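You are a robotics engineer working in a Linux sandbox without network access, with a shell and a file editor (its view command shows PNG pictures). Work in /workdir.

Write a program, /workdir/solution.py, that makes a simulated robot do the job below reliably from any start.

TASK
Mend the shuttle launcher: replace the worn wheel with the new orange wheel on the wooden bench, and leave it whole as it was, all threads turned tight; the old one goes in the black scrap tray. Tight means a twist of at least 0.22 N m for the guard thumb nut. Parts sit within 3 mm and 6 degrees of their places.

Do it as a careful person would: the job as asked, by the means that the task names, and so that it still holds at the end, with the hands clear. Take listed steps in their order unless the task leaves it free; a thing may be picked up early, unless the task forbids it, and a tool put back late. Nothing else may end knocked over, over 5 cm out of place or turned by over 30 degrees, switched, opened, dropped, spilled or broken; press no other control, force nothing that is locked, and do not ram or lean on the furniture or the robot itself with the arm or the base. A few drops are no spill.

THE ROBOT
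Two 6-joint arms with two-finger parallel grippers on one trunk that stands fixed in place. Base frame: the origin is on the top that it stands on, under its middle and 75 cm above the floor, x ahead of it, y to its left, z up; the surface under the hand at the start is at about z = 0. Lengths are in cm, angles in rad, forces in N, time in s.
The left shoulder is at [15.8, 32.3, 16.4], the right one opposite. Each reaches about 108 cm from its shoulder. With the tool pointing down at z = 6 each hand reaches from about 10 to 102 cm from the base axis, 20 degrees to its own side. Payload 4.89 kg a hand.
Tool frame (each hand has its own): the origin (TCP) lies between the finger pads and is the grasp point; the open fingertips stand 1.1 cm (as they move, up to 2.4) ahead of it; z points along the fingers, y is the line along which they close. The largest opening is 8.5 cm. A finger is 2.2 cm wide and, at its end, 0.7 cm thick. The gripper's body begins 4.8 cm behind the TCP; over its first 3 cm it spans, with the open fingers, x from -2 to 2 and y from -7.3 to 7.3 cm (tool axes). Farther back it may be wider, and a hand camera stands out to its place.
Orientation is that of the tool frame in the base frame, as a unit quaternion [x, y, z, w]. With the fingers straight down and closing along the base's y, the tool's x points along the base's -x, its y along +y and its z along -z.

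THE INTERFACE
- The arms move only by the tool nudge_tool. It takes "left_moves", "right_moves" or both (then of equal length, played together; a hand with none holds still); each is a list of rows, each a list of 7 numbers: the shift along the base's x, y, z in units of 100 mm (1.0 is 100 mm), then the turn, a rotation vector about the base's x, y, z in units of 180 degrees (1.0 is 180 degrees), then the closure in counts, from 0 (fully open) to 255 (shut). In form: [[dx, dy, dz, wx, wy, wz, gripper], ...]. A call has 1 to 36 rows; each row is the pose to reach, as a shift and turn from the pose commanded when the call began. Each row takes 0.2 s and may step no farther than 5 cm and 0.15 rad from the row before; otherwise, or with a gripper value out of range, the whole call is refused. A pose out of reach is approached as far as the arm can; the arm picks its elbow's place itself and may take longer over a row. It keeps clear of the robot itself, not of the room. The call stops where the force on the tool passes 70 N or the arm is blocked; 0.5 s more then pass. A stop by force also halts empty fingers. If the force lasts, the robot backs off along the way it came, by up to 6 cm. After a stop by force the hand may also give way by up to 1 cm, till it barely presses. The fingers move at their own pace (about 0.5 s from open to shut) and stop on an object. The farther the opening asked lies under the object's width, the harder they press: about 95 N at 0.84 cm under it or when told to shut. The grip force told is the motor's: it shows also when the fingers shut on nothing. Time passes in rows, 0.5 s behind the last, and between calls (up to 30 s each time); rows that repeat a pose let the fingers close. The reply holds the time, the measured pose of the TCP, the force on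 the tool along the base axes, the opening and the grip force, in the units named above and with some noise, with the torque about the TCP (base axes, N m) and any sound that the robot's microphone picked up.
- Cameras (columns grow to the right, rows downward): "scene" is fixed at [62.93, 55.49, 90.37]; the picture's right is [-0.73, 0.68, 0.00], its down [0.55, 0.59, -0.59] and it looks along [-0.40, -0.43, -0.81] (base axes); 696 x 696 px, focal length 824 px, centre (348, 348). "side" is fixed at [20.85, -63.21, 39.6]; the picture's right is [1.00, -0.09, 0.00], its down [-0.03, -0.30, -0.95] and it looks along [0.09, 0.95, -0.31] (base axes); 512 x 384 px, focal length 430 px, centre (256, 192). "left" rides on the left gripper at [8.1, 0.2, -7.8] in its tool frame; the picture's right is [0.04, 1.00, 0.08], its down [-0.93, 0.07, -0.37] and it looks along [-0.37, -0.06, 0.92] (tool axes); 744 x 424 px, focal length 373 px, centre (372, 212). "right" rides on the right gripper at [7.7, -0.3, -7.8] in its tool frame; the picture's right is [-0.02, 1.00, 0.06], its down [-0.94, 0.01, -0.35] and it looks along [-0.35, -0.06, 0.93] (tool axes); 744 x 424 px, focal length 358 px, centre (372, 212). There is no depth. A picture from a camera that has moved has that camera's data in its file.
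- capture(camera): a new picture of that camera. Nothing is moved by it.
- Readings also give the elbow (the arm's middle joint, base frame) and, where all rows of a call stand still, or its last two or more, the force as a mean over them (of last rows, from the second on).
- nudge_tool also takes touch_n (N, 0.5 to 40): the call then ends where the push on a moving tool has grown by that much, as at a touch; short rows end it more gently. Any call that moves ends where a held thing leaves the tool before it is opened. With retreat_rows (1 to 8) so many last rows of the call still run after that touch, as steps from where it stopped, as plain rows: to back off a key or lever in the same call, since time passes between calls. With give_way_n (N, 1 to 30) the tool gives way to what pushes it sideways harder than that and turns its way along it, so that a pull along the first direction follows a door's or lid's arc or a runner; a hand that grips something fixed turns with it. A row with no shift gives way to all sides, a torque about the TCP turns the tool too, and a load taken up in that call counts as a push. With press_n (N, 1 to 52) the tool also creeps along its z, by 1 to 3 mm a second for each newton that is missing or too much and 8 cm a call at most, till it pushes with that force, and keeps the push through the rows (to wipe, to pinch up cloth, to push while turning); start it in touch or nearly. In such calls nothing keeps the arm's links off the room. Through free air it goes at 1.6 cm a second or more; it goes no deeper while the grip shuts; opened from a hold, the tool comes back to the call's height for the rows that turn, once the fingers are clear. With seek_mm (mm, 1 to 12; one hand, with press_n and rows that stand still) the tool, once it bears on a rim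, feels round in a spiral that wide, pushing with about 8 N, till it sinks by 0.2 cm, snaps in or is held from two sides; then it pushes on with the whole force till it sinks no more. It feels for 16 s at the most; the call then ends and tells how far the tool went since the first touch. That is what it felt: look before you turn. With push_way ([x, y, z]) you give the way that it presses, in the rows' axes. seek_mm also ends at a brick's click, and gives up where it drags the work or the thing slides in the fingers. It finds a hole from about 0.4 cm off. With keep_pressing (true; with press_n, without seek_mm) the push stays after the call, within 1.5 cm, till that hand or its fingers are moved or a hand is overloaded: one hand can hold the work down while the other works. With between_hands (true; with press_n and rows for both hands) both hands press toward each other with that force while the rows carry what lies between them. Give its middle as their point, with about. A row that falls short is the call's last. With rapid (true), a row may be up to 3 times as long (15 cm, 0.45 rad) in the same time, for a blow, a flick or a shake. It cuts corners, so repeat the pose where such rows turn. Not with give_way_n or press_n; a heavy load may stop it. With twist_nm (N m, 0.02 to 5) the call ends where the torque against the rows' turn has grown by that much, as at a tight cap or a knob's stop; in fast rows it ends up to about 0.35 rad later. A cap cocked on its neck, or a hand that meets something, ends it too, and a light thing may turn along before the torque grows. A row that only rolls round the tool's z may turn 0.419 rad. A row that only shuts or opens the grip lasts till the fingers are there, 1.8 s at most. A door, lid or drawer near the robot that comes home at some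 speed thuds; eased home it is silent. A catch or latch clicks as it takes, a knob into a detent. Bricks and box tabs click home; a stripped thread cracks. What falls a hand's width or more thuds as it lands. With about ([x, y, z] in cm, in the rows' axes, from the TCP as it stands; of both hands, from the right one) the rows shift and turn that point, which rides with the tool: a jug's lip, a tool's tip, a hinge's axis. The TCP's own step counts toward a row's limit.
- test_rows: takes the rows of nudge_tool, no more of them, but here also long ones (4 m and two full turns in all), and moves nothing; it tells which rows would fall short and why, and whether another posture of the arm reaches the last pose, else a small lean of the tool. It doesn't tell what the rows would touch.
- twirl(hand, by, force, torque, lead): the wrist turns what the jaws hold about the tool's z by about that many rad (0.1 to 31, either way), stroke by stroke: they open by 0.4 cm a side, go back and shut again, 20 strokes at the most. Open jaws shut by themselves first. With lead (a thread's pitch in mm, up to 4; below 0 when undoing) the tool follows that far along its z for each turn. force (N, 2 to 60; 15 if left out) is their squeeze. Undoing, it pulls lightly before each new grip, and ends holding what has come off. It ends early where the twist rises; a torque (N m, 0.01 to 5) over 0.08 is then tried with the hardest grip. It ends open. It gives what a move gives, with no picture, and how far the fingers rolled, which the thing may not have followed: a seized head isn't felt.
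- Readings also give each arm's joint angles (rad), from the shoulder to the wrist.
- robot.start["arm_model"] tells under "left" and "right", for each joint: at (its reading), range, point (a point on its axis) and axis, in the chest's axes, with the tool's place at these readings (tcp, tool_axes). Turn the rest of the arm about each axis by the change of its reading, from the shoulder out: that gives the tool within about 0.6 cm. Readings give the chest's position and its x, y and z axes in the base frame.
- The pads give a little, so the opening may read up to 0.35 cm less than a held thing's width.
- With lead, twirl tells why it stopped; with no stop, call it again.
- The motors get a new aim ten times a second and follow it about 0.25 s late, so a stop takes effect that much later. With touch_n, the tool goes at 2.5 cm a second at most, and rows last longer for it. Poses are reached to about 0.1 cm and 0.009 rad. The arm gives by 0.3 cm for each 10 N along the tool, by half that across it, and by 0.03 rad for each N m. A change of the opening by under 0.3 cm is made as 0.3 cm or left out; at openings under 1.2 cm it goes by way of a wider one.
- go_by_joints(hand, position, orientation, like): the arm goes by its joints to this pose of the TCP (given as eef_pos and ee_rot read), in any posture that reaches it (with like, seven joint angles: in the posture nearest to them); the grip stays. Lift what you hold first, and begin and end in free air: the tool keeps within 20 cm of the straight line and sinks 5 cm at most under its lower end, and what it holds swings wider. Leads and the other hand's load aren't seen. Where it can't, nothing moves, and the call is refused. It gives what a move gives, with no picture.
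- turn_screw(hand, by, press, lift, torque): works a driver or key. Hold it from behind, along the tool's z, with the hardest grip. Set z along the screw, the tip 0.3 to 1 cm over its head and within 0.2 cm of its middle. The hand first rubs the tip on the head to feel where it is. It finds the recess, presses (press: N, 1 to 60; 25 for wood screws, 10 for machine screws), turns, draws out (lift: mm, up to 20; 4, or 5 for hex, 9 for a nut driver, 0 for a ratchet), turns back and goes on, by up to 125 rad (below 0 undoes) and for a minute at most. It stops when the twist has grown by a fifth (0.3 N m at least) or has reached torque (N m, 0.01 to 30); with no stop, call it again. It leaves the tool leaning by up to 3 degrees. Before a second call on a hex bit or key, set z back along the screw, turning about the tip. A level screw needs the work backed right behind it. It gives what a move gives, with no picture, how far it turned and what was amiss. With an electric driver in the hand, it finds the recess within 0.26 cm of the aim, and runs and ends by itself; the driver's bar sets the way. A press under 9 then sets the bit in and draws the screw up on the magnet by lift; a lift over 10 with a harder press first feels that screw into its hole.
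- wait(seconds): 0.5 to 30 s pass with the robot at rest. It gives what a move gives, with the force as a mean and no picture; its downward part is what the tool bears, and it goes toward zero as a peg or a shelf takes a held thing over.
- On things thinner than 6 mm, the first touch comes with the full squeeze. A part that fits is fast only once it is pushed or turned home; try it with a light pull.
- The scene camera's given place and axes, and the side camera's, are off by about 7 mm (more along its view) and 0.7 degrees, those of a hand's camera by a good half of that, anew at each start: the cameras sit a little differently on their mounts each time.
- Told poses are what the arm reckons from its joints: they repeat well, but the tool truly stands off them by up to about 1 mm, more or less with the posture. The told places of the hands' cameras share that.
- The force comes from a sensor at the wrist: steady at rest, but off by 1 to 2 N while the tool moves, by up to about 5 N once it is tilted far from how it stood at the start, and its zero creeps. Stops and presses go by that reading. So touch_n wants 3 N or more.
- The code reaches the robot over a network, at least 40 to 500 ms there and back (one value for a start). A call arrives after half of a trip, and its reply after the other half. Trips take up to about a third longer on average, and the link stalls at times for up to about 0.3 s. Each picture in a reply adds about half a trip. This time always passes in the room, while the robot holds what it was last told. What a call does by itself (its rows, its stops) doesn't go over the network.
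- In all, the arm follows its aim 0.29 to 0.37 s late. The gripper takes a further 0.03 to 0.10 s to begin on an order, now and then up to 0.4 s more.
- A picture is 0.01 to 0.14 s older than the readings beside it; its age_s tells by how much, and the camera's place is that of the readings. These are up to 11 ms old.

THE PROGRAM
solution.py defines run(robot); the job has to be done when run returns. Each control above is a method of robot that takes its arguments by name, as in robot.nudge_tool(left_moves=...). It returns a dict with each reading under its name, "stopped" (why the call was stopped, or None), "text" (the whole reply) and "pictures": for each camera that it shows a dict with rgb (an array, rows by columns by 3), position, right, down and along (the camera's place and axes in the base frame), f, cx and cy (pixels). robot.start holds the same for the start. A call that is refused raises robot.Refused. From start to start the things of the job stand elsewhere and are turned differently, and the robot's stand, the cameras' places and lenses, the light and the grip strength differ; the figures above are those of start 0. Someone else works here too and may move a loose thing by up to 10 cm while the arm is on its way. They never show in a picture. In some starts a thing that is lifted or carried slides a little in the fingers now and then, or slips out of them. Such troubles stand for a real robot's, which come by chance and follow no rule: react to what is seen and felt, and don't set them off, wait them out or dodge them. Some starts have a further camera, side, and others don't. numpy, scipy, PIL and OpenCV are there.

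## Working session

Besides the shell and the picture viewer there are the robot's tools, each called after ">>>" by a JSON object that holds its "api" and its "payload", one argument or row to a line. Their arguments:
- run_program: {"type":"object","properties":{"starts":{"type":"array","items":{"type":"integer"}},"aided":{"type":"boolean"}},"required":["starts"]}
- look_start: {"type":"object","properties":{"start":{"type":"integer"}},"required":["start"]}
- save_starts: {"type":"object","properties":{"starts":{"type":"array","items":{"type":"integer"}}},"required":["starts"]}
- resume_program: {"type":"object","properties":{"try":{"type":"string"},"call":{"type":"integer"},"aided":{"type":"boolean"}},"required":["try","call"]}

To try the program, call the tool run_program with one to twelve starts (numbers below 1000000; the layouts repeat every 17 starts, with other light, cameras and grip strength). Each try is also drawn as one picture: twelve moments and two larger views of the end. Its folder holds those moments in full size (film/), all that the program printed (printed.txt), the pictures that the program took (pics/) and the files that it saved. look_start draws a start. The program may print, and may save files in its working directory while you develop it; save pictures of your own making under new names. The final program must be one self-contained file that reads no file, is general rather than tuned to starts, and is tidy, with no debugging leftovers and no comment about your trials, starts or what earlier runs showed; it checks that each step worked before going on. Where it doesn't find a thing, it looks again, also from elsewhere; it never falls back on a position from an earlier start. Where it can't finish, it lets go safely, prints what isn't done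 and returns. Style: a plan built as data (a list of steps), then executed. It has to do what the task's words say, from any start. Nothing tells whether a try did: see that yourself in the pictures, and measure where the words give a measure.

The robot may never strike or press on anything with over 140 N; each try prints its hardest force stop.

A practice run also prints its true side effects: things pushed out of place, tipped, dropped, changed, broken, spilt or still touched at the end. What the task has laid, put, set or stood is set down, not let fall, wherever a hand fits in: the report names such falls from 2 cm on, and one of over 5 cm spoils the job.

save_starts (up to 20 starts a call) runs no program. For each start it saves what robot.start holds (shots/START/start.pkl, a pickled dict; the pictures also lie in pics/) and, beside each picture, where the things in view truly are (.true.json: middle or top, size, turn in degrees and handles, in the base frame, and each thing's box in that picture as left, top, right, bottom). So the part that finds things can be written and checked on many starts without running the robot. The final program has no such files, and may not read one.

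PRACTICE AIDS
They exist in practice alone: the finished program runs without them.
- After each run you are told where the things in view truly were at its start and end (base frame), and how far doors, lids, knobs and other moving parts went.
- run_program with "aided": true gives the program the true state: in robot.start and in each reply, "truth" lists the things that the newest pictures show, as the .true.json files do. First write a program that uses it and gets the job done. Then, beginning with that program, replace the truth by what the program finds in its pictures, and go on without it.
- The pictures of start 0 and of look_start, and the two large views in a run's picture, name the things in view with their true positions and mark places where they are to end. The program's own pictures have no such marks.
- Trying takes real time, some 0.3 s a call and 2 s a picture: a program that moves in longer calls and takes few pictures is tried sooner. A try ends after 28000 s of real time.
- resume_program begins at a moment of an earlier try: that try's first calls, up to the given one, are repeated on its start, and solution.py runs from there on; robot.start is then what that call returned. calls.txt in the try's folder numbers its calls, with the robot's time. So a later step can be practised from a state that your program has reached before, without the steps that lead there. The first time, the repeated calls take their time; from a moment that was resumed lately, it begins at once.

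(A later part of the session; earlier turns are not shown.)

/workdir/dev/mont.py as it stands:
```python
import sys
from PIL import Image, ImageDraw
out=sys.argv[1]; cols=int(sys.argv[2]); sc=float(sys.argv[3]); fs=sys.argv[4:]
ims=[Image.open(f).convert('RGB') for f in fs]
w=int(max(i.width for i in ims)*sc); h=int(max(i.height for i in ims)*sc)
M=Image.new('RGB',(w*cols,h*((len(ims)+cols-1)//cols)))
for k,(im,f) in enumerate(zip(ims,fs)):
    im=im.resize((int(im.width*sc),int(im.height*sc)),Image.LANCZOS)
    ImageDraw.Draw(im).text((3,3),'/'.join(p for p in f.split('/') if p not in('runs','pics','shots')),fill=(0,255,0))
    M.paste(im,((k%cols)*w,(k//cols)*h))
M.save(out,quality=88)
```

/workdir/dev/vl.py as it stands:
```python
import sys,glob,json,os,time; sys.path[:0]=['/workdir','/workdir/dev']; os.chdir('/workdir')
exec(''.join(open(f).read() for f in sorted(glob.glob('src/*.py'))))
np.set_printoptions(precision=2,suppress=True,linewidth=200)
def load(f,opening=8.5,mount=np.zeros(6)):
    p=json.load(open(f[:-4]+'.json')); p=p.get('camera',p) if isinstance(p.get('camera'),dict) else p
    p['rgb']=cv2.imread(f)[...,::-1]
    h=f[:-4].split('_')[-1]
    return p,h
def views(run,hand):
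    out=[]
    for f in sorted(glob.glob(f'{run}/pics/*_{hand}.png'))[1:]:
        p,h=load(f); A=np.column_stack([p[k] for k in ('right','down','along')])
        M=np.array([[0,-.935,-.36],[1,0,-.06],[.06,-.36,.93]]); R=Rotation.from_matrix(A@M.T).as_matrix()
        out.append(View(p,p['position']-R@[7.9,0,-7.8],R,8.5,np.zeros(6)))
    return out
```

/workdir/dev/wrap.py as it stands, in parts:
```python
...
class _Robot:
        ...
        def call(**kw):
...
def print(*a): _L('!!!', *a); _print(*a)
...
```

View /workdir/runs/018_start0/film.png

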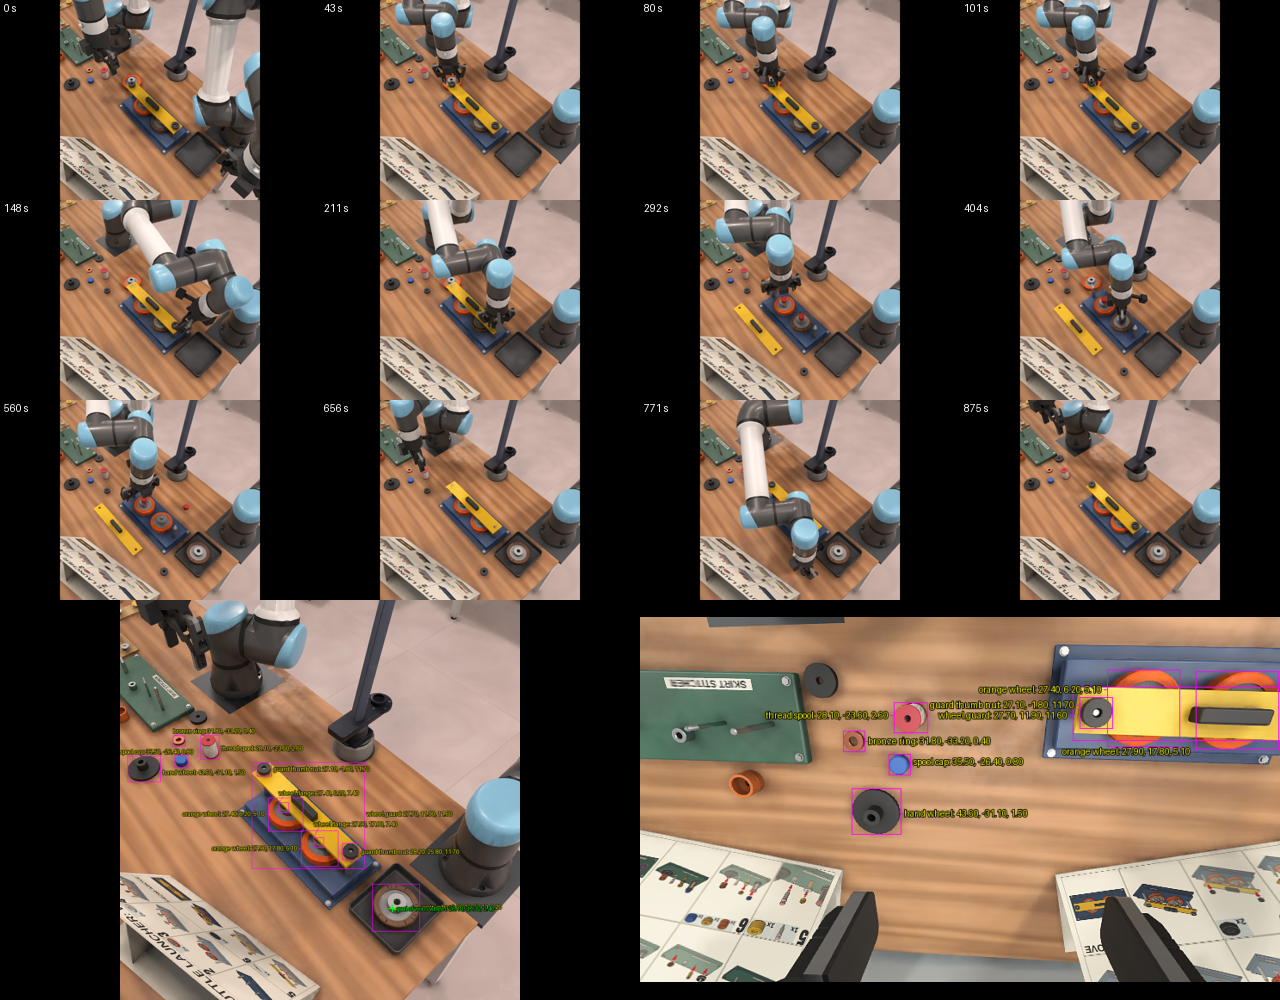

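```bash
cd /workdir && ls runs/018_start0/pics | grep png | tr '\n' ' '; grep -n capture runs/018_start0/log.txt | awk '{print NR": "$1,$3}' | tr '\n' ';'; echo; sed -n '/=== take off cap/,$p' runs/018_start2/log.txt | grep -v "NOT SEEN\|  fit" | cut -c1-230 | head -150
```

```text
000_left.png 000_right.png 000_scene.png 000_side.png 005_right.png 007_right.png 009_right.png 012_right.png 014_right.png 017_right.png 019_right.png 021_right.png 024_right.png 027_right.png 090_right.png 145_right.png 164_right.png 166_right.png 168_right.png 171_right.png 173_right.png 175_right.png 177_right.png 179_right.png 181_right.png 183_right.png 185_right.png 188_right.png 190_right.png 192_right.png 194_right.png 196_right.png 198_right.png 200_right.png 203_right.png 206_left.png 208_left.png 210_left.png 212_left.png 215_left.png 217_left.png 219_left.png 221_left.png 223_left.png 225_left.png 227_left.png 229_left.png 231_left.png 234_left.png 236_left.png 238_left.png 240_left.png 242_left.png 244_left.png 246_left.png 248_left.png 250_left.png 252_left.png 255_left.png 257_left.png 259_left.png 262_right.png 297_right.png 315_right.png 317_right.png 319_right.png 321_right.png 340_right.png 359_right.png 361_right.png 363_right.png 366_right.png 368_right.png 370_right.png 372_right.png 374_right.png 376_right.png 378_right.png 411_right.png 429_right.png 475_right.png 1: 6:4 right;2: 8:6 right;3: 10:8 right;4: 12:10 right;5: 14:12 right;6: 16:14 right;7: 18:16 right;8: 20:18 right;9: 22:20 right;10: 28:22 right;11: 77:68 right;12: 126:114 right;13: 146:131 right;14: 150:133 right;15: 152:135 right;16: 156:137 right;17: 160:139 right;18: 162:141 right;19: 166:143 right;20: 168:145 right;21: 171:147 right;22: 174:149 right;23: 178:151 right;24: 180:153 right;25: 184:155 right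;26: 188:157 right;27: 190:159 right;28: 192:161 right;29: 195:163 right;30: 197:165 right;31: 202:167 right;32: 205:170 left;33: 207:172 left;34: 209:174 left;35: 211:176 left;36: 213:178 left;37: 216:180 left;38: 218:182 left;39: 222:184 left;40: 226:186 left;41: 228:188 left;42: 231:190 left;43: 234:192 left;44: 238:194 left;45: 240:196 left;46: 243:198 left;47: 246:200 left;48: 250:202 left;49: 252:204 left;50: 256:206 left;51: 259:208 left;52: 261:210 left;53: 264:212 left;54: 267:214 left;55: 269:216 left;56: 272:218 left;57: 275:220 left;58: 279:223 right;59: 315:255 right;60: 333:272 right;61: 337:274 right;62: 339:276 right;63: 344:278 right;64: 365:296 right;65: 386:314 right;66: 390:316 right;67: 392:318 right;68: 396:320 right;69: 399:322 right;70: 401:324 right;71: 405:326 right;72: 409:328 right;73: 414:330 right;74: 416:332 right;75: 451:363 right;76: 472:381 right;77: 518:424 right;
=== take off cap after call 173 real 381 cpu 8
174 t=420 R travel<look_at<check_place n=8  p=29.99,33.94,15.80 a=45.3,15.1 F=0.1,0.3,-0.2 Tz=-0.02 w=8.53/0  
175 capture right capture<look_at<check_place<_cp2
   SEEN cap 26.14,30.27,7.18 shift -0.08,0.08 [cap off -0.14,0.03,0.01 yaw -85.0 tilt 0]
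176 t=422 R travel<reach_round<pick_up n=4  p=26.19,30.32,15.82 a=29.9,-0.1 F=0.4,0.7,-0.5 Tz=0.0 w=3.92/0  
177 t=423 R settle<reach_round<pick_up n=3  p=26.09,30.21,9.27 a=30.0,0.2 F=-0.5,-0.1,-0.2 Tz=0.0 w=3.92/0  
178 t=424 R settle<reach_round<pick_up n=1  p=26.13,30.28,9.27 a=30.0,0.1 F=-0.4,-0.1,-0.2 Tz=0.01 w=3.92/0  
179 t=427 R feel_down<reach_round<pick_up n=10 touch_n=4 p=26.13,30.29,7.56 a=30.0,0.1 F=-0.1,-0.1,-0.2 Tz=0.01 w=3.92/0  
180 t=428 R grip<pick_up<take_off n=1  p=26.14,30.29,7.58 a=30.0,-0.3 F=-0.2,-0.6,0.1 Tz=0.02 w=2.27/61  
181 t=431 R pick_up<take_off n=8  p=26.14,30.30,9.89 a=30.0,-0.3 F=0.0,0.4,-0.6 Tz=0.0 w=2.27/61 [cap off -0.14,-0.00,-0.11 yaw -85.0 tilt 0] heard: pop
182 t=432 R rise<pick_up<take_off n=3  p=26.16,30.31,15.80 a=30.0,-0.3 F=-0.3,0.4,-0.6 Tz=-0.01 w=2.27/62 [cap off -0.16,-0.01,-0.12 yaw -85.0 tilt 0] 
183 t=434 R travel<set_down<take_off n=6  p=12.52,16.50,15.77 a=50.1,0.3 F=0.0,0.1,-0.1 Tz=-0.01 w=2.27/61 [cap off -0.12,0.00,-0.10 yaw -65.0 tilt 0] 
184 t=436 R set_down<take_off n=5  p=12.45,16.47,7.44 a=50.1,-0.0 F=-0.1,0.2,0.5 Tz=0.01 w=0.0/49 [cap off -9.35,-11.67,-7.26 yaw 7.0 tilt 178] heard: thud | stopped in row 5: the held thing left the tool
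!!! take off cap: the cap slipped out of the fingers
185 t=437 R release<recover n=1  p=12.46,16.48,7.43 a=50.1,-0.0 F=0.1,0.2,0.3 Tz=0.0 w=1.4/0  
186 t=439 R rise<recover n=5  p=12.43,16.46,15.77 a=50.1,-0.1 F=-0.3,0.4,-0.4 Tz=0.0 w=1.4/0  
187 t=440 R travel<look_at<check_place n=3  p=16.19,20.21,15.89 a=45.1,15.3 F=-0.1,-0.1,0.2 Tz=-0.03 w=8.53/0  
188 capture right capture<look_at<check_place<_cp2
189 t=442 R travel<look_at<locate n=5  p=16.25,20.32,29.71 a=45.1,15.1 F=-0.1,0.3,-0.2 Tz=-0.02 w=8.53/0  
190 capture right capture<look_at<locate<take_off
191 t=445 R travel<look_at<check_place n=8  p=32.13,3.69,15.86 a=74.7,14.5 F=-0.1,0.1,0.0 Tz=-0.01 w=8.53/0  
192 capture right capture<look_at<check_place<_cp2
193 t=446 R travel<look_at<check_place n=2  p=31.07,1.90,15.84 a=75.1,15.1 F=0.0,0.2,0.1 Tz=-0.01 w=8.53/0  
194 capture right capture<look_at<check_place<_cp2
195 t=448 R travel<look_at<check_place n=2  p=33.30,1.47,15.77 a=75.1,15.1 F=-0.6,-0.1,0.1 Tz=0.01 w=8.53/0  
196 capture right capture<look_at<check_place<_cp2
197 t=450 R travel<look_at<locate n=6  p=25.11,3.10,29.79 a=59.9,15.1 F=0.0,-0.2,0.0 Tz=-0.03 w=8.53/0  
198 capture right capture<look_at<locate<take_off
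199 t=453 R travel<look_at<check_place n=7  p=7.86,7.53,15.81 a=29.9,15.0 F=-0.2,-0.3,-0.2 Tz=-0.02 w=8.53/0  
200 capture right capture<look_at<check_place<_cp2
   SEEN cap 3.32,4.80,-0.07 shift 0.07,-0.03 [cap off -0.22,0.00,-0.04 yaw 7.0 tilt 180]
=== take off flange after call 200 real 410 cpu 10
201 t=456 R travel<reach_round<pick_up n=9  p=26.17,30.27,15.81 a=60.0,-0.1 F=0.0,-0.3,-0.3 Tz=0.0 w=5.4/0  
202 t=458 R settle<reach_round<pick_up n=4  p=26.14,30.26,7.73 a=60.0,-0.1 F=-0.1,-0.1,0.4 Tz=0.01 w=5.4/0  
203 t=460 R feel_down<reach_round<pick_up n=7 touch_n=4 p=26.18,30.27,6.38 a=60.0,0.2 F=0.0,-0.2,-0.4 Tz=0.0 w=5.4/0  
204 t=462 R grip<pick_up<take_off n=1  p=26.16,30.29,6.42 a=60.0,0.2 F=0.1,0.1,0.0 Tz=0.01 w=3.8/61  
205 t=465 R pick_up<take_off n=11  p=26.12,30.27,9.49 a=60.0,0.2 F=0.2,0.2,-0.3 Tz=0.0 w=3.8/61 [flange off -0.12,0.03,-0.07 yaw -85.0 tilt 0] 
206 t=466 R rise<pick_up<take_off n=4  p=26.14,30.28,15.85 a=60.0,0.2 F=0.1,0.1,-0.4 Tz=0.0 w=3.8/61 [flange off -0.14,0.02,-0.03 yaw -85.0 tilt 0] 
207 t=468 R travel<set_down<take_off n=6  p=12.46,16.47,15.75 a=30.1,-0.2 F=0.1,0.1,-0.2 Tz=0.01 w=3.8/61 [flange off -0.06,0.03,-0.03 yaw -115.0 tilt 1] 
208 t=470 R set_down<take_off n=5  p=12.52,16.54,5.48 a=30.1,0.1 F=0.1,0.0,-0.4 Tz=0.01 w=3.8/61 [flange off -0.12,0.06,-0.06 yaw -115.0 tilt 0] 
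209 t=473 R set_down<take_off n=10 touch_n=6 p=12.51,16.45,0.91 a=30.1,0.1 F=0.1,0.1,-0.6 Tz=0.01 w=3.8/62 [flange off -0.11,0.05,-0.09 yaw -115.0 tilt 0] 
210 t=475 R feel_down<set_down<take_off n=10 touch_n=4 p=12.53,16.58,-0.07 a=29.5,-0.2 F=0.3,-0.4,0.1 Tz=0.01 w=3.8/62 [flange off -0.13,0.02,-0.01 yaw -116.0 tilt 1] stopped in row 8: TOUCH
211 t=477 R release<set_down<take_off n=1  p=12.53,16.58,-0.08 a=29.5,0.1 F=0.1,-0.3,-0.2 Tz=0.01 w=5.15/0  
212 t=479 R rise<set_down<take_off n=8  p=12.49,16.52,15.85 a=29.5,-0.2 F=0.1,-0.2,-0.5 Tz=-0.01 w=5.15/0  
=== scrap worn wheel after call 212 real 432 cpu 10
213 t=483 R travel<bring_in<locate n=12  p=32.00,-13.98,35.92 a=0.2,0.2 F=-0.3,0.0,-0.4 Tz=-0.01 w=5.15/0  
214 t=487 L travel<bring_in<locate n=18  p=37.42,45.81,26.65 a=-60.1,30.0 F=2.9,1.1,0.1 Tz=0.21 w=8.53/0  
215 capture left capture<bring_in<locate<scrap
216 t=489 L travel<bring_in<locate n=7  p=44.29,35.25,27.94 a=-14.9,15.0 F=1.7,0.7,1.0 Tz=0.04 w=8.53/0  
217 capture left capture<bring_in<locate<scrap
218 t=492 L travel<bring_in<locate n=7  p=29.96,49.16,16.92 a=-0.0,34.9 F=2.7,3.4,1.6 Tz=0.3 w=8.53/0  
219 capture left capture<bring_in<locate<scrap
220 t=494 L travel<bring_in<locate n=8  p=37.69,42.48,20.81 a=45.0,10.1 F=0.6,0.2,0.7 Tz=0.0 w=8.53/0  
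221 capture left capture<bring_in<locate<scrap
222 t=498 L travel<bring_in<locate n=15  p=37.45,46.11,28.85 a=150.2,24.9 F=-1.3,-1.4,-0.5 Tz=0.12 w=8.53/0  
223 capture left capture<bring_in<locate<scrap
   mount 0.06,0.78,-0.48 0.68,0.04,-0.07
224 t=503 L travel<look_at<check_place n=9  p=19.82,64.85,15.87 a=90.1,30.1 F=-0.9,-0.8,2.0 Tz=0.12 w=8.53/0  
225 capture left capture<look_at<check_place<_cp2
226 t=505 L travel<look_at<locate n=5  p=19.90,64.83,28.63 a=90.2,30.0 F=0.4,0.3,0.9 Tz=0.02 w=8.53/0  
227 capture left capture<look_at<locate<scrap
228 t=507 L travel<look_at<check_place n=7  p=24.67,49.12,16.85 a=89.7,14.9 F=0.3,0.7,0.4 Tz=0.02 w=8.53/0  
229 capture left capture<look_at<check_place<_cp2
230 t=509 L travel<look_at<locate n=5  p=28.49,49.51,29.80 a=105.1,15.2 F=-1.0,-0.9,0.7 Tz=0.07 w=8.53/0  
231 capture left capture<look_at<locate<scrap
232 t=512 L travel<look_at<check_place n=5  p=24.21,51.82,16.86 a=90.2,15.0 F=0.2,-0.5,1.0 Tz=0.04 w=8.53/0  
233 capture left capture<look_at<check_place<_cp2
!!! scrap worn wheel: the left hand has no clear way
234 t=516 L travel<look_at<check_place n=5  p=19.91,64.84,15.77 a=89.7,29.7 F=-1.1,0.1,1.2 Tz=0.13 w=8.53/0  
235 capture left capture<look_at<check_place<_cp2
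236 t=518 L travel<look_at<locate n=5  p=19.84,64.77,28.70 a=90.2,30.1 F=-0.3,0.0,1.2 Tz=0.05 w=8.53/0  
237 capture left capture<look_at<locate<scrap
238 t=520 L travel<look_at<check_place n=7  p=24.76,49.08,16.80 a=90.0,15.0 F=-0.3,0.5,0.9 Tz=0.04 w=8.53/0  
239 capture left capture<look_at<check_place<_cp2
240 t=523 L travel<look_at<locate n=5  p=28.47,49.56,29.80 a=105.1,15.1 F=0.3,-0.3,-0.2 Tz=0.01 w=8.53/0  
241 capture left capture<look_at<locate<scrap
242 t=525 L travel<look_at<check_place n=5  p=24.55,49.45,16.92 a=89.7,14.9 F=-0.4,-0.2,0.7 Tz=0.07 w=8.53/0  
243 capture left capture<look_at<check_place<_cp2
!!! scrap worn wheel: the left hand has no clear way
244 t=529 L travel<look_at<check_place n=6  p=19.83,64.79,15.75 a=90.3,30.0 F=-1.2,-0.7,0.4 Tz=0.16 w=8.53/0  
245 capture left capture<look_at<check_place<_cp2
246 t=531 L travel<look_at<locate n=5  p=19.96,64.81,28.70 a=89.9,30.0 F=-0.8,-0.1,0.6 Tz=0.11 w=8.53/0  
247 capture left capture<look_at<locate<scrap
248 t=534 L travel<look_at<check_place n=6  p=24.62,49.41,16.84 a=89.8,15.1 F=0.2,0.3,1.3 Tz=0.03 w=8.53/0  
249 capture left capture<look_at<check_place<_cp2
250 t=536 L travel<look_at<locate n=5  p=28.53,49.50,29.80 a=105.0,14.7 F=-0.5,0.4,0.0 Tz=0.03 w=8.53/0  
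251 capture left capture<look_at<locate<scrap
252 t=538 L travel<look_at<check_place n=5  p=24.20,51.87,16.87 a=90.2,15.2 F=-0.9,-0.7,0.6 Tz=0.06 w=8.53/0  
253 capture left capture<look_at<check_place<_cp2
!!! scrap worn wheel: the left hand has no clear way
254 t=542 L travel<look_at<check_place n=5  p=19.89,64.86,15.80 a=89.8,30.1 F=0.6,-0.6,0.6 Tz=0.02 w=8.53/0  
255 capture left capture<look_at<check_place<_cp2
256 t=544 L travel<look_at<locate n=5  p=19.89,64.75,28.67 a=89.8,30.0 F=-1.3,0.2,0.6 Tz=0.13 w=8.53/0  
257 capture left capture<look_at<locate<scrap
258 t=547 L travel<look_at<check_place n=6  p=24.66,49.45,16.83 a=90.0,15.2 F=0.6,0.7,0.7 Tz=0.02 w=8.53/0  
259 capture left capture<look_at<check_place<_cp2
260 t=549 L travel<look_at<locate n=5  p=28.53,49.51,29.80 a=105.1,14.9 F=-0.2,-0.6,0.8 Tz=0.03 w=8.53/0  
261 capture left capture<look_at<locate<scrap
262 t=551 L travel<look_at<check_place n=5  p=24.50,49.44,16.85 a=90.0,15.0 F=-0.1,-0.2,0.4 Tz=0.05 w=8.53/0  
263 capture left capture<look_at<check_place<_cp2
!!! scrap worn wheel: the left hand has no clear way
264 t=556 L travel<look_at<check_place n=6  p=19.87,64.88,15.79 a=89.9,29.9 F=-0.5,-1.0,1.3 Tz=0.09 w=8.53/0  
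265 capture left capture<look_at<check_place<_cp2
266 t=558 L travel<look_at<locate n=5  p=19.90,64.75,28.66 a=90.4,30.0 F=-1.0,0.3,1.7 Tz=0.12 w=8.53/0  
267 capture left capture<look_at<locate<scrap
268 t=560 L travel<look_at<check_place n=7  p=24.68,49.16,16.83 a=89.9,15.2 F=0.1,0.5,0.5 Tz=0.03 w=8.53/0  
269 capture left capture<look_at<check_place<_cp2
270 t=562 L travel<look_at<locate n=5  p=28.48,49.47,29.85 a=104.7,15.1 F=-0.4,-0.1,0.2 Tz=0.02 w=8.53/0  
271 capture left capture<look_at<locate<scrap
272 t=565 L travel<look_at<check_place n=5  p=24.85,52.48,16.83 a=90.3,14.5 F=0.4,-1.0,0.3 Tz=0.02 w=8.53/0  
273 capture left capture<look_at<check_place<_cp2
   SEEN tray 24.19,43.47,-0.07 shift -0.60,-3.60 [tray off -3.19,18.53,0.02 yaw -98.0 tilt 0]
274 t=572 L travel<bring_in<reach_round n=26  p=-7.38,26.01,63.99 a=-89.8,0.2 F=1.0,-0.1,0.5 Tz=0.01 w=8.53/0  
275 t=575 R travel<reach_round<pick_up n=14  p=26.10,30.27,15.88 a=-40.1,-0.1 F=0.2,-0.2,-0.4 Tz=-0.01 w=5.15/0  
276 t=577 R settle<reach_round<pick_up n=4  p=26.19,30.28,6.92 a=-40.1,-0.0 F=-0.2,-0.3,-0.2 Tz=0.01 w=5.15/0  
277 t=578 R settle<reach_round<pick_up n=1  p=26.18,30.27,6.92 a=-40.1,-0.0 F=-0.2,0.1,-0.4 Tz=0.01 w=5.15/0  
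278 t=579 R settle<reach_round<pick_up n=1  p=26.12,30.31,6.92 a=-39.6,-0.1 F=-0.1,-0.4,-0.1 Tz=0.01 w=5.15/0  
279 t=580 R settle<reach_round<pick_up n=1  p=26.14,30.21,6.94 a=-40.1,0.4 F=-0.1,-0.1,-0.4 Tz=0.0 w=5.15/0  
280 t=582 R feel_down<reach_round<pick_up n=10 touch_n=4 p=26.12,30.24,5.07 a=-40.1,-0.0 F=0.0,0.1,-0.2 Tz=0.02 w=5.15/0  
281 t=584 R grip<pick_up<scrap n=1  p=26.12,30.25,5.08 a=-40.1,-0.0 F=0.2,0.2,-0.1 Tz=0.01 w=3.33/61  
282 t=589 R pick_up<scrap n=22  p=26.15,30.28,11.59 a=-40.1,-0.0 F=0.1,0.3,-1.4 Tz=0.0 w=3.33/61 [worn wheel off -0.05,0.02,-0.11 yaw -85.0 tilt 0] 
283 t=591 R rise<pick_up<scrap n=3  p=26.15,30.26,15.82 a=-40.1,-0.0 F=0.1,0.0,-1.5 Tz=0.0 w=3.33/62 [worn wheel off -0.15,0.04,-0.04 yaw -85.0 tilt 0] 
284 t=593 R travel<set_down<scrap n=5  p=24.16,43.43,15.74 a=-69.6,-0.3 F=-0.3,0.0,-1.0 Tz=0.01 w=3.33/61 [worn wheel off -0.06,0.07,-0.06 yaw -115.0 tilt 1] 
285 t=594 R set_down<scrap n=4  p=23.86,43.63,10.52 a=-69.6,0.7 F=-10.9,-4.1,43.4 Tz=0.15 w=3.33/62 [worn wheel off -0.06,-0.03,0.06 yaw -114.0 tilt 6] 
286 t=595 R set_down<scrap n=15 touch_n=6 p=23.83,43.68,10.39 a=-70.0,0.6 F=-1.6,1.7,1.0 Tz=0.02 w=3.33/61 [worn wheel off -0.03,0.02,0.09 yaw -115.0 tilt 9] stopped in row 3: TOUCH
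!!! scrap worn wheel: the worn wheel met something on its way down
=== recover after call 286 real 537 cpu 27
287 t=597 R rise<recover n=3  p=24.02,43.55,15.82 a=-70.0,0.3 F=0.2,-0.1,-1.0 Tz=0.0 w=3.33/61 [worn wheel off -0.02,-0.05,0.06 yaw -115.0 tilt 9] 
288 t=600 R travel<set_down<recover n=12  p=41.00,6.02,15.83 a=-70.0,0.1 F=-0.3,0.4,-0.8 Tz=0.0 w=3.33/61 [worn wheel off 0.00,-0.02,0.05 yaw -115.0 tilt 9] 
289 t=602 R set_down<recover n=4  p=40.98,6.00,7.51 a=-70.0,0.2 F=0.2,0.0,-1.0 Tz=0.02 w=3.33/61 [worn wheel off 0.02,-0.00,0.08 yaw -115.0 tilt 9] 
290 t=604 R set_down<recover n=9 touch_n=6 p=41.03,6.02,3.06 a=-70.0,0.2 F=-0.1,-0.2,-0.5 Tz=0.01 w=3.33/61 [worn wheel off -0.03,-0.02,0.13 yaw -115.0 tilt 9] 
291 t=606 R feel_down<set_down<recover n=11 touch_n=4 p=40.97,5.98,2.44 a=-70.0,0.7 F=0.0,0.2,1.3 Tz=0.0 w=3.33/62 [worn wheel off -0.07,0.02,0.14 yaw -115.0 tilt 9] stopped in row 7: TOUCH
292 t=607 R release<set_down<recover n=1  p=40.96,5.97,2.43 a=-70.0,0.7 F=-0.3,0.0,0.2 Tz=0.01 w=4.75/0  
293 t=610 R rise<set_down<recover n=7  p=40.94,5.97,15.74 a=-70.0,0.7 F=0.0,-0.2,-0.5 Tz=-0.01 w=4.75/0  
!!! Not done: scrap worn wheel, fit new wheel, fit flange, fit cap, press home cap, fit guard, screw on right nut, screw on left nut, stand clear
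=== end real 551 cpu 27
```

```bash
cd /workdir && cat > dev/pic.py <<'E'
import sys,glob,re
# pic.py run call... -> file names
run=sys.argv[1]; fs=[f for f in sorted(glob.glob(run+'/pics/*.png'),key=lambda f:int(f.split('/')[-1].split('_')[0])) if '/000_' not in f]
calls=[int(l.split()[0]) for l in open(run+'/log.txt') if re.match(r'\d+ capture',l)]
fs=fs[len(fs)-len(calls):]
print(' '.join(fs[calls.index(int(c))] for c in sys.argv[2:]))
E
python3 dev/mont.py v/a.jpg 2 1 $(python3 dev/pic.py runs/018_start0 131 314) $(python3 dev/pic.py runs/018_start2 175 200 225 227)
```

```text
(no output)
```

View /workdir/v/a.jpg

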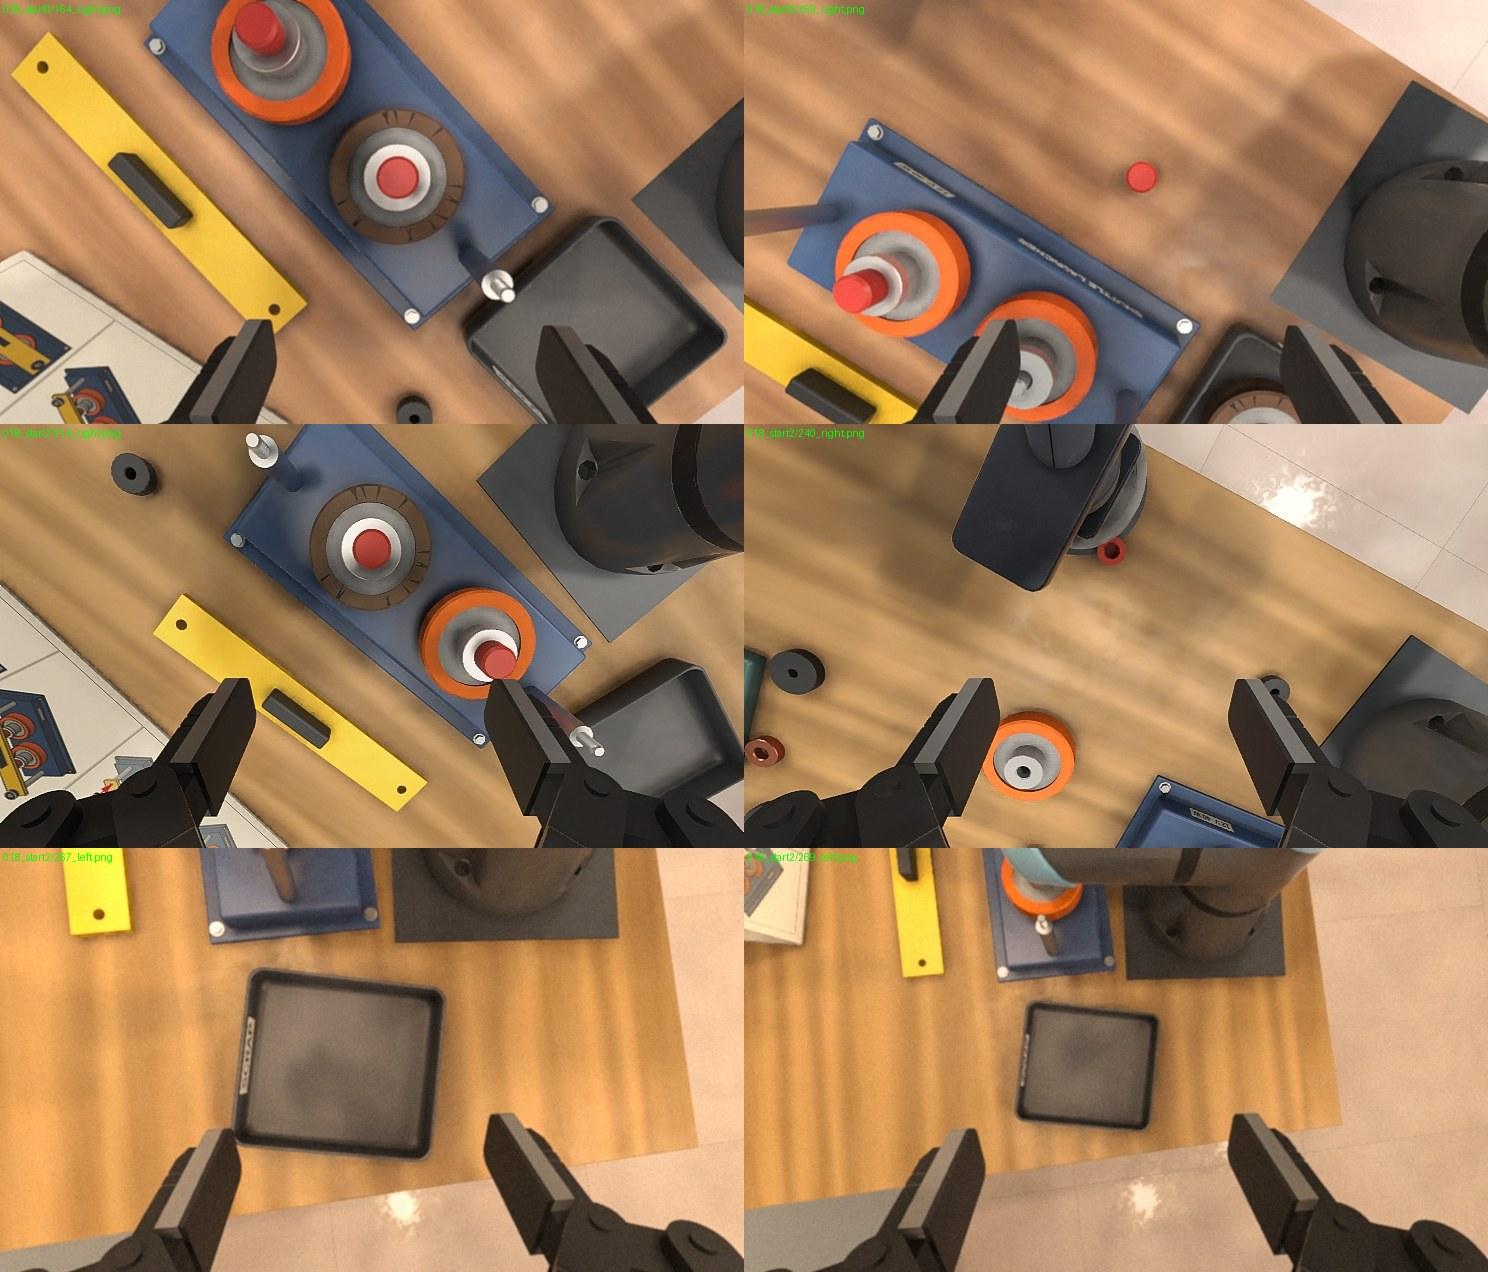

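```bash
cd /workdir && cat > dev/t10.py <<'E'
exec(open('/workdir/dev/vl.py').read())
for run,h in [('runs/018_start2','left'),('runs/018_start2','right'),('runs/018_start0','left'),('runs/018_start0','right')]+[(r,'right') for r in sorted(glob.glob('runs/017*'))[:4]]:
    vs=views(run,h)[:14]; out=[]
    for v in vs:
        logs=np.log(cv2.GaussianBlur(v.rgb.astype(np.float32),(0,0),1)+10)[::4,::4].reshape(-1,3); t=-np.diff(logs,axis=1)
        w=(t[:,0]>0.05)&(t[:,1]>0.12); m=np.median(t[w],0)
        for _ in range(5): w=np.linalg.norm(t-m,axis=1)<.12; m=np.median(t[w],0)
        out.append(f'{m[0]:.2f},{m[1]:.2f},{np.exp(np.median(logs[w,0])):.0f}')
    print(run,h,' '.join(out))
E
python3 dev/t10.py
```

```text
runs/018_start2 left 0.34,0.53,186 0.33,0.53,208 0.18,0.19,134 0.33,0.53,203 0.33,0.53,216 0.33,0.54,230 0.20,0.22,203 0.33,0.54,221 0.17,0.19,127 0.33,0.53,224 0.33,0.55,216 0.20,0.22,207 0.33,0.54,214 0.17,0.19,136
runs/018_start2 right 0.25,0.39,172 0.24,0.39,185 0.25,0.39,188 0.24,0.38,201 0.24,0.39,205 0.24,0.37,204 0.24,0.39,199 0.25,0.40,189 0.24,0.38,194 0.25,0.40,196 0.24,0.40,200 0.24,0.38,191 0.25,0.40,182 0.25,0.40,174
runs/018_start0 left 0.27,0.28,166 0.29,0.30,148 0.29,0.30,165 0.29,0.30,163 0.28,0.28,158 0.29,0.31,149 0.30,0.31,143 0.29,0.31,151 0.29,0.30,144 0.29,0.32,173 0.29,0.32,177 0.29,0.32,159 0.29,0.30,159 0.29,0.32,167
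runs/018_start0 right 0.30,0.31,189 0.30,0.31,188 0.30,0.32,216 0.29,0.30,209 0.30,0.31,198 0.30,0.31,202 0.30,0.32,204 0.30,0.31,191 0.29,0.31,211 0.30,0.31,212 0.31,0.32,199 0.30,0.31,203 0.30,0.32,194 0.30,0.32,228
runs/017_start120 right 0.27,0.33,153 0.27,0.34,164 0.26,0.34,179 0.25,0.33,188 0.26,0.34,167 0.27,0.34,163 0.26,0.34,174 0.26,0.33,179 0.26,0.34,184
runs/017_start121 right 0.29,0.30,209 0.29,0.30,195 0.29,0.31,201 0.28,0.31,215 0.28,0.31,219 0.28,0.31,225 0.28,0.31,210 0.28,0.30,244 0.29,0.31,218
runs/017_start123 right 0.32,0.24,150 0.32,0.24,156 0.32,0.24,162 0.31,0.23,172 0.32,0.25,160 0.32,0.24,156 0.31,0.24,174 0.31,0.23,176 0.32,0.25,156
runs/017_start125 right 0.22,0.33,161 0.22,0.34,156 0.21,0.32,156 0.21,0.32,165 0.21,0.33,172 0.22,0.33,159 0.21,0.33,162 0.21,0.32,164 0.22,0.33,148
```

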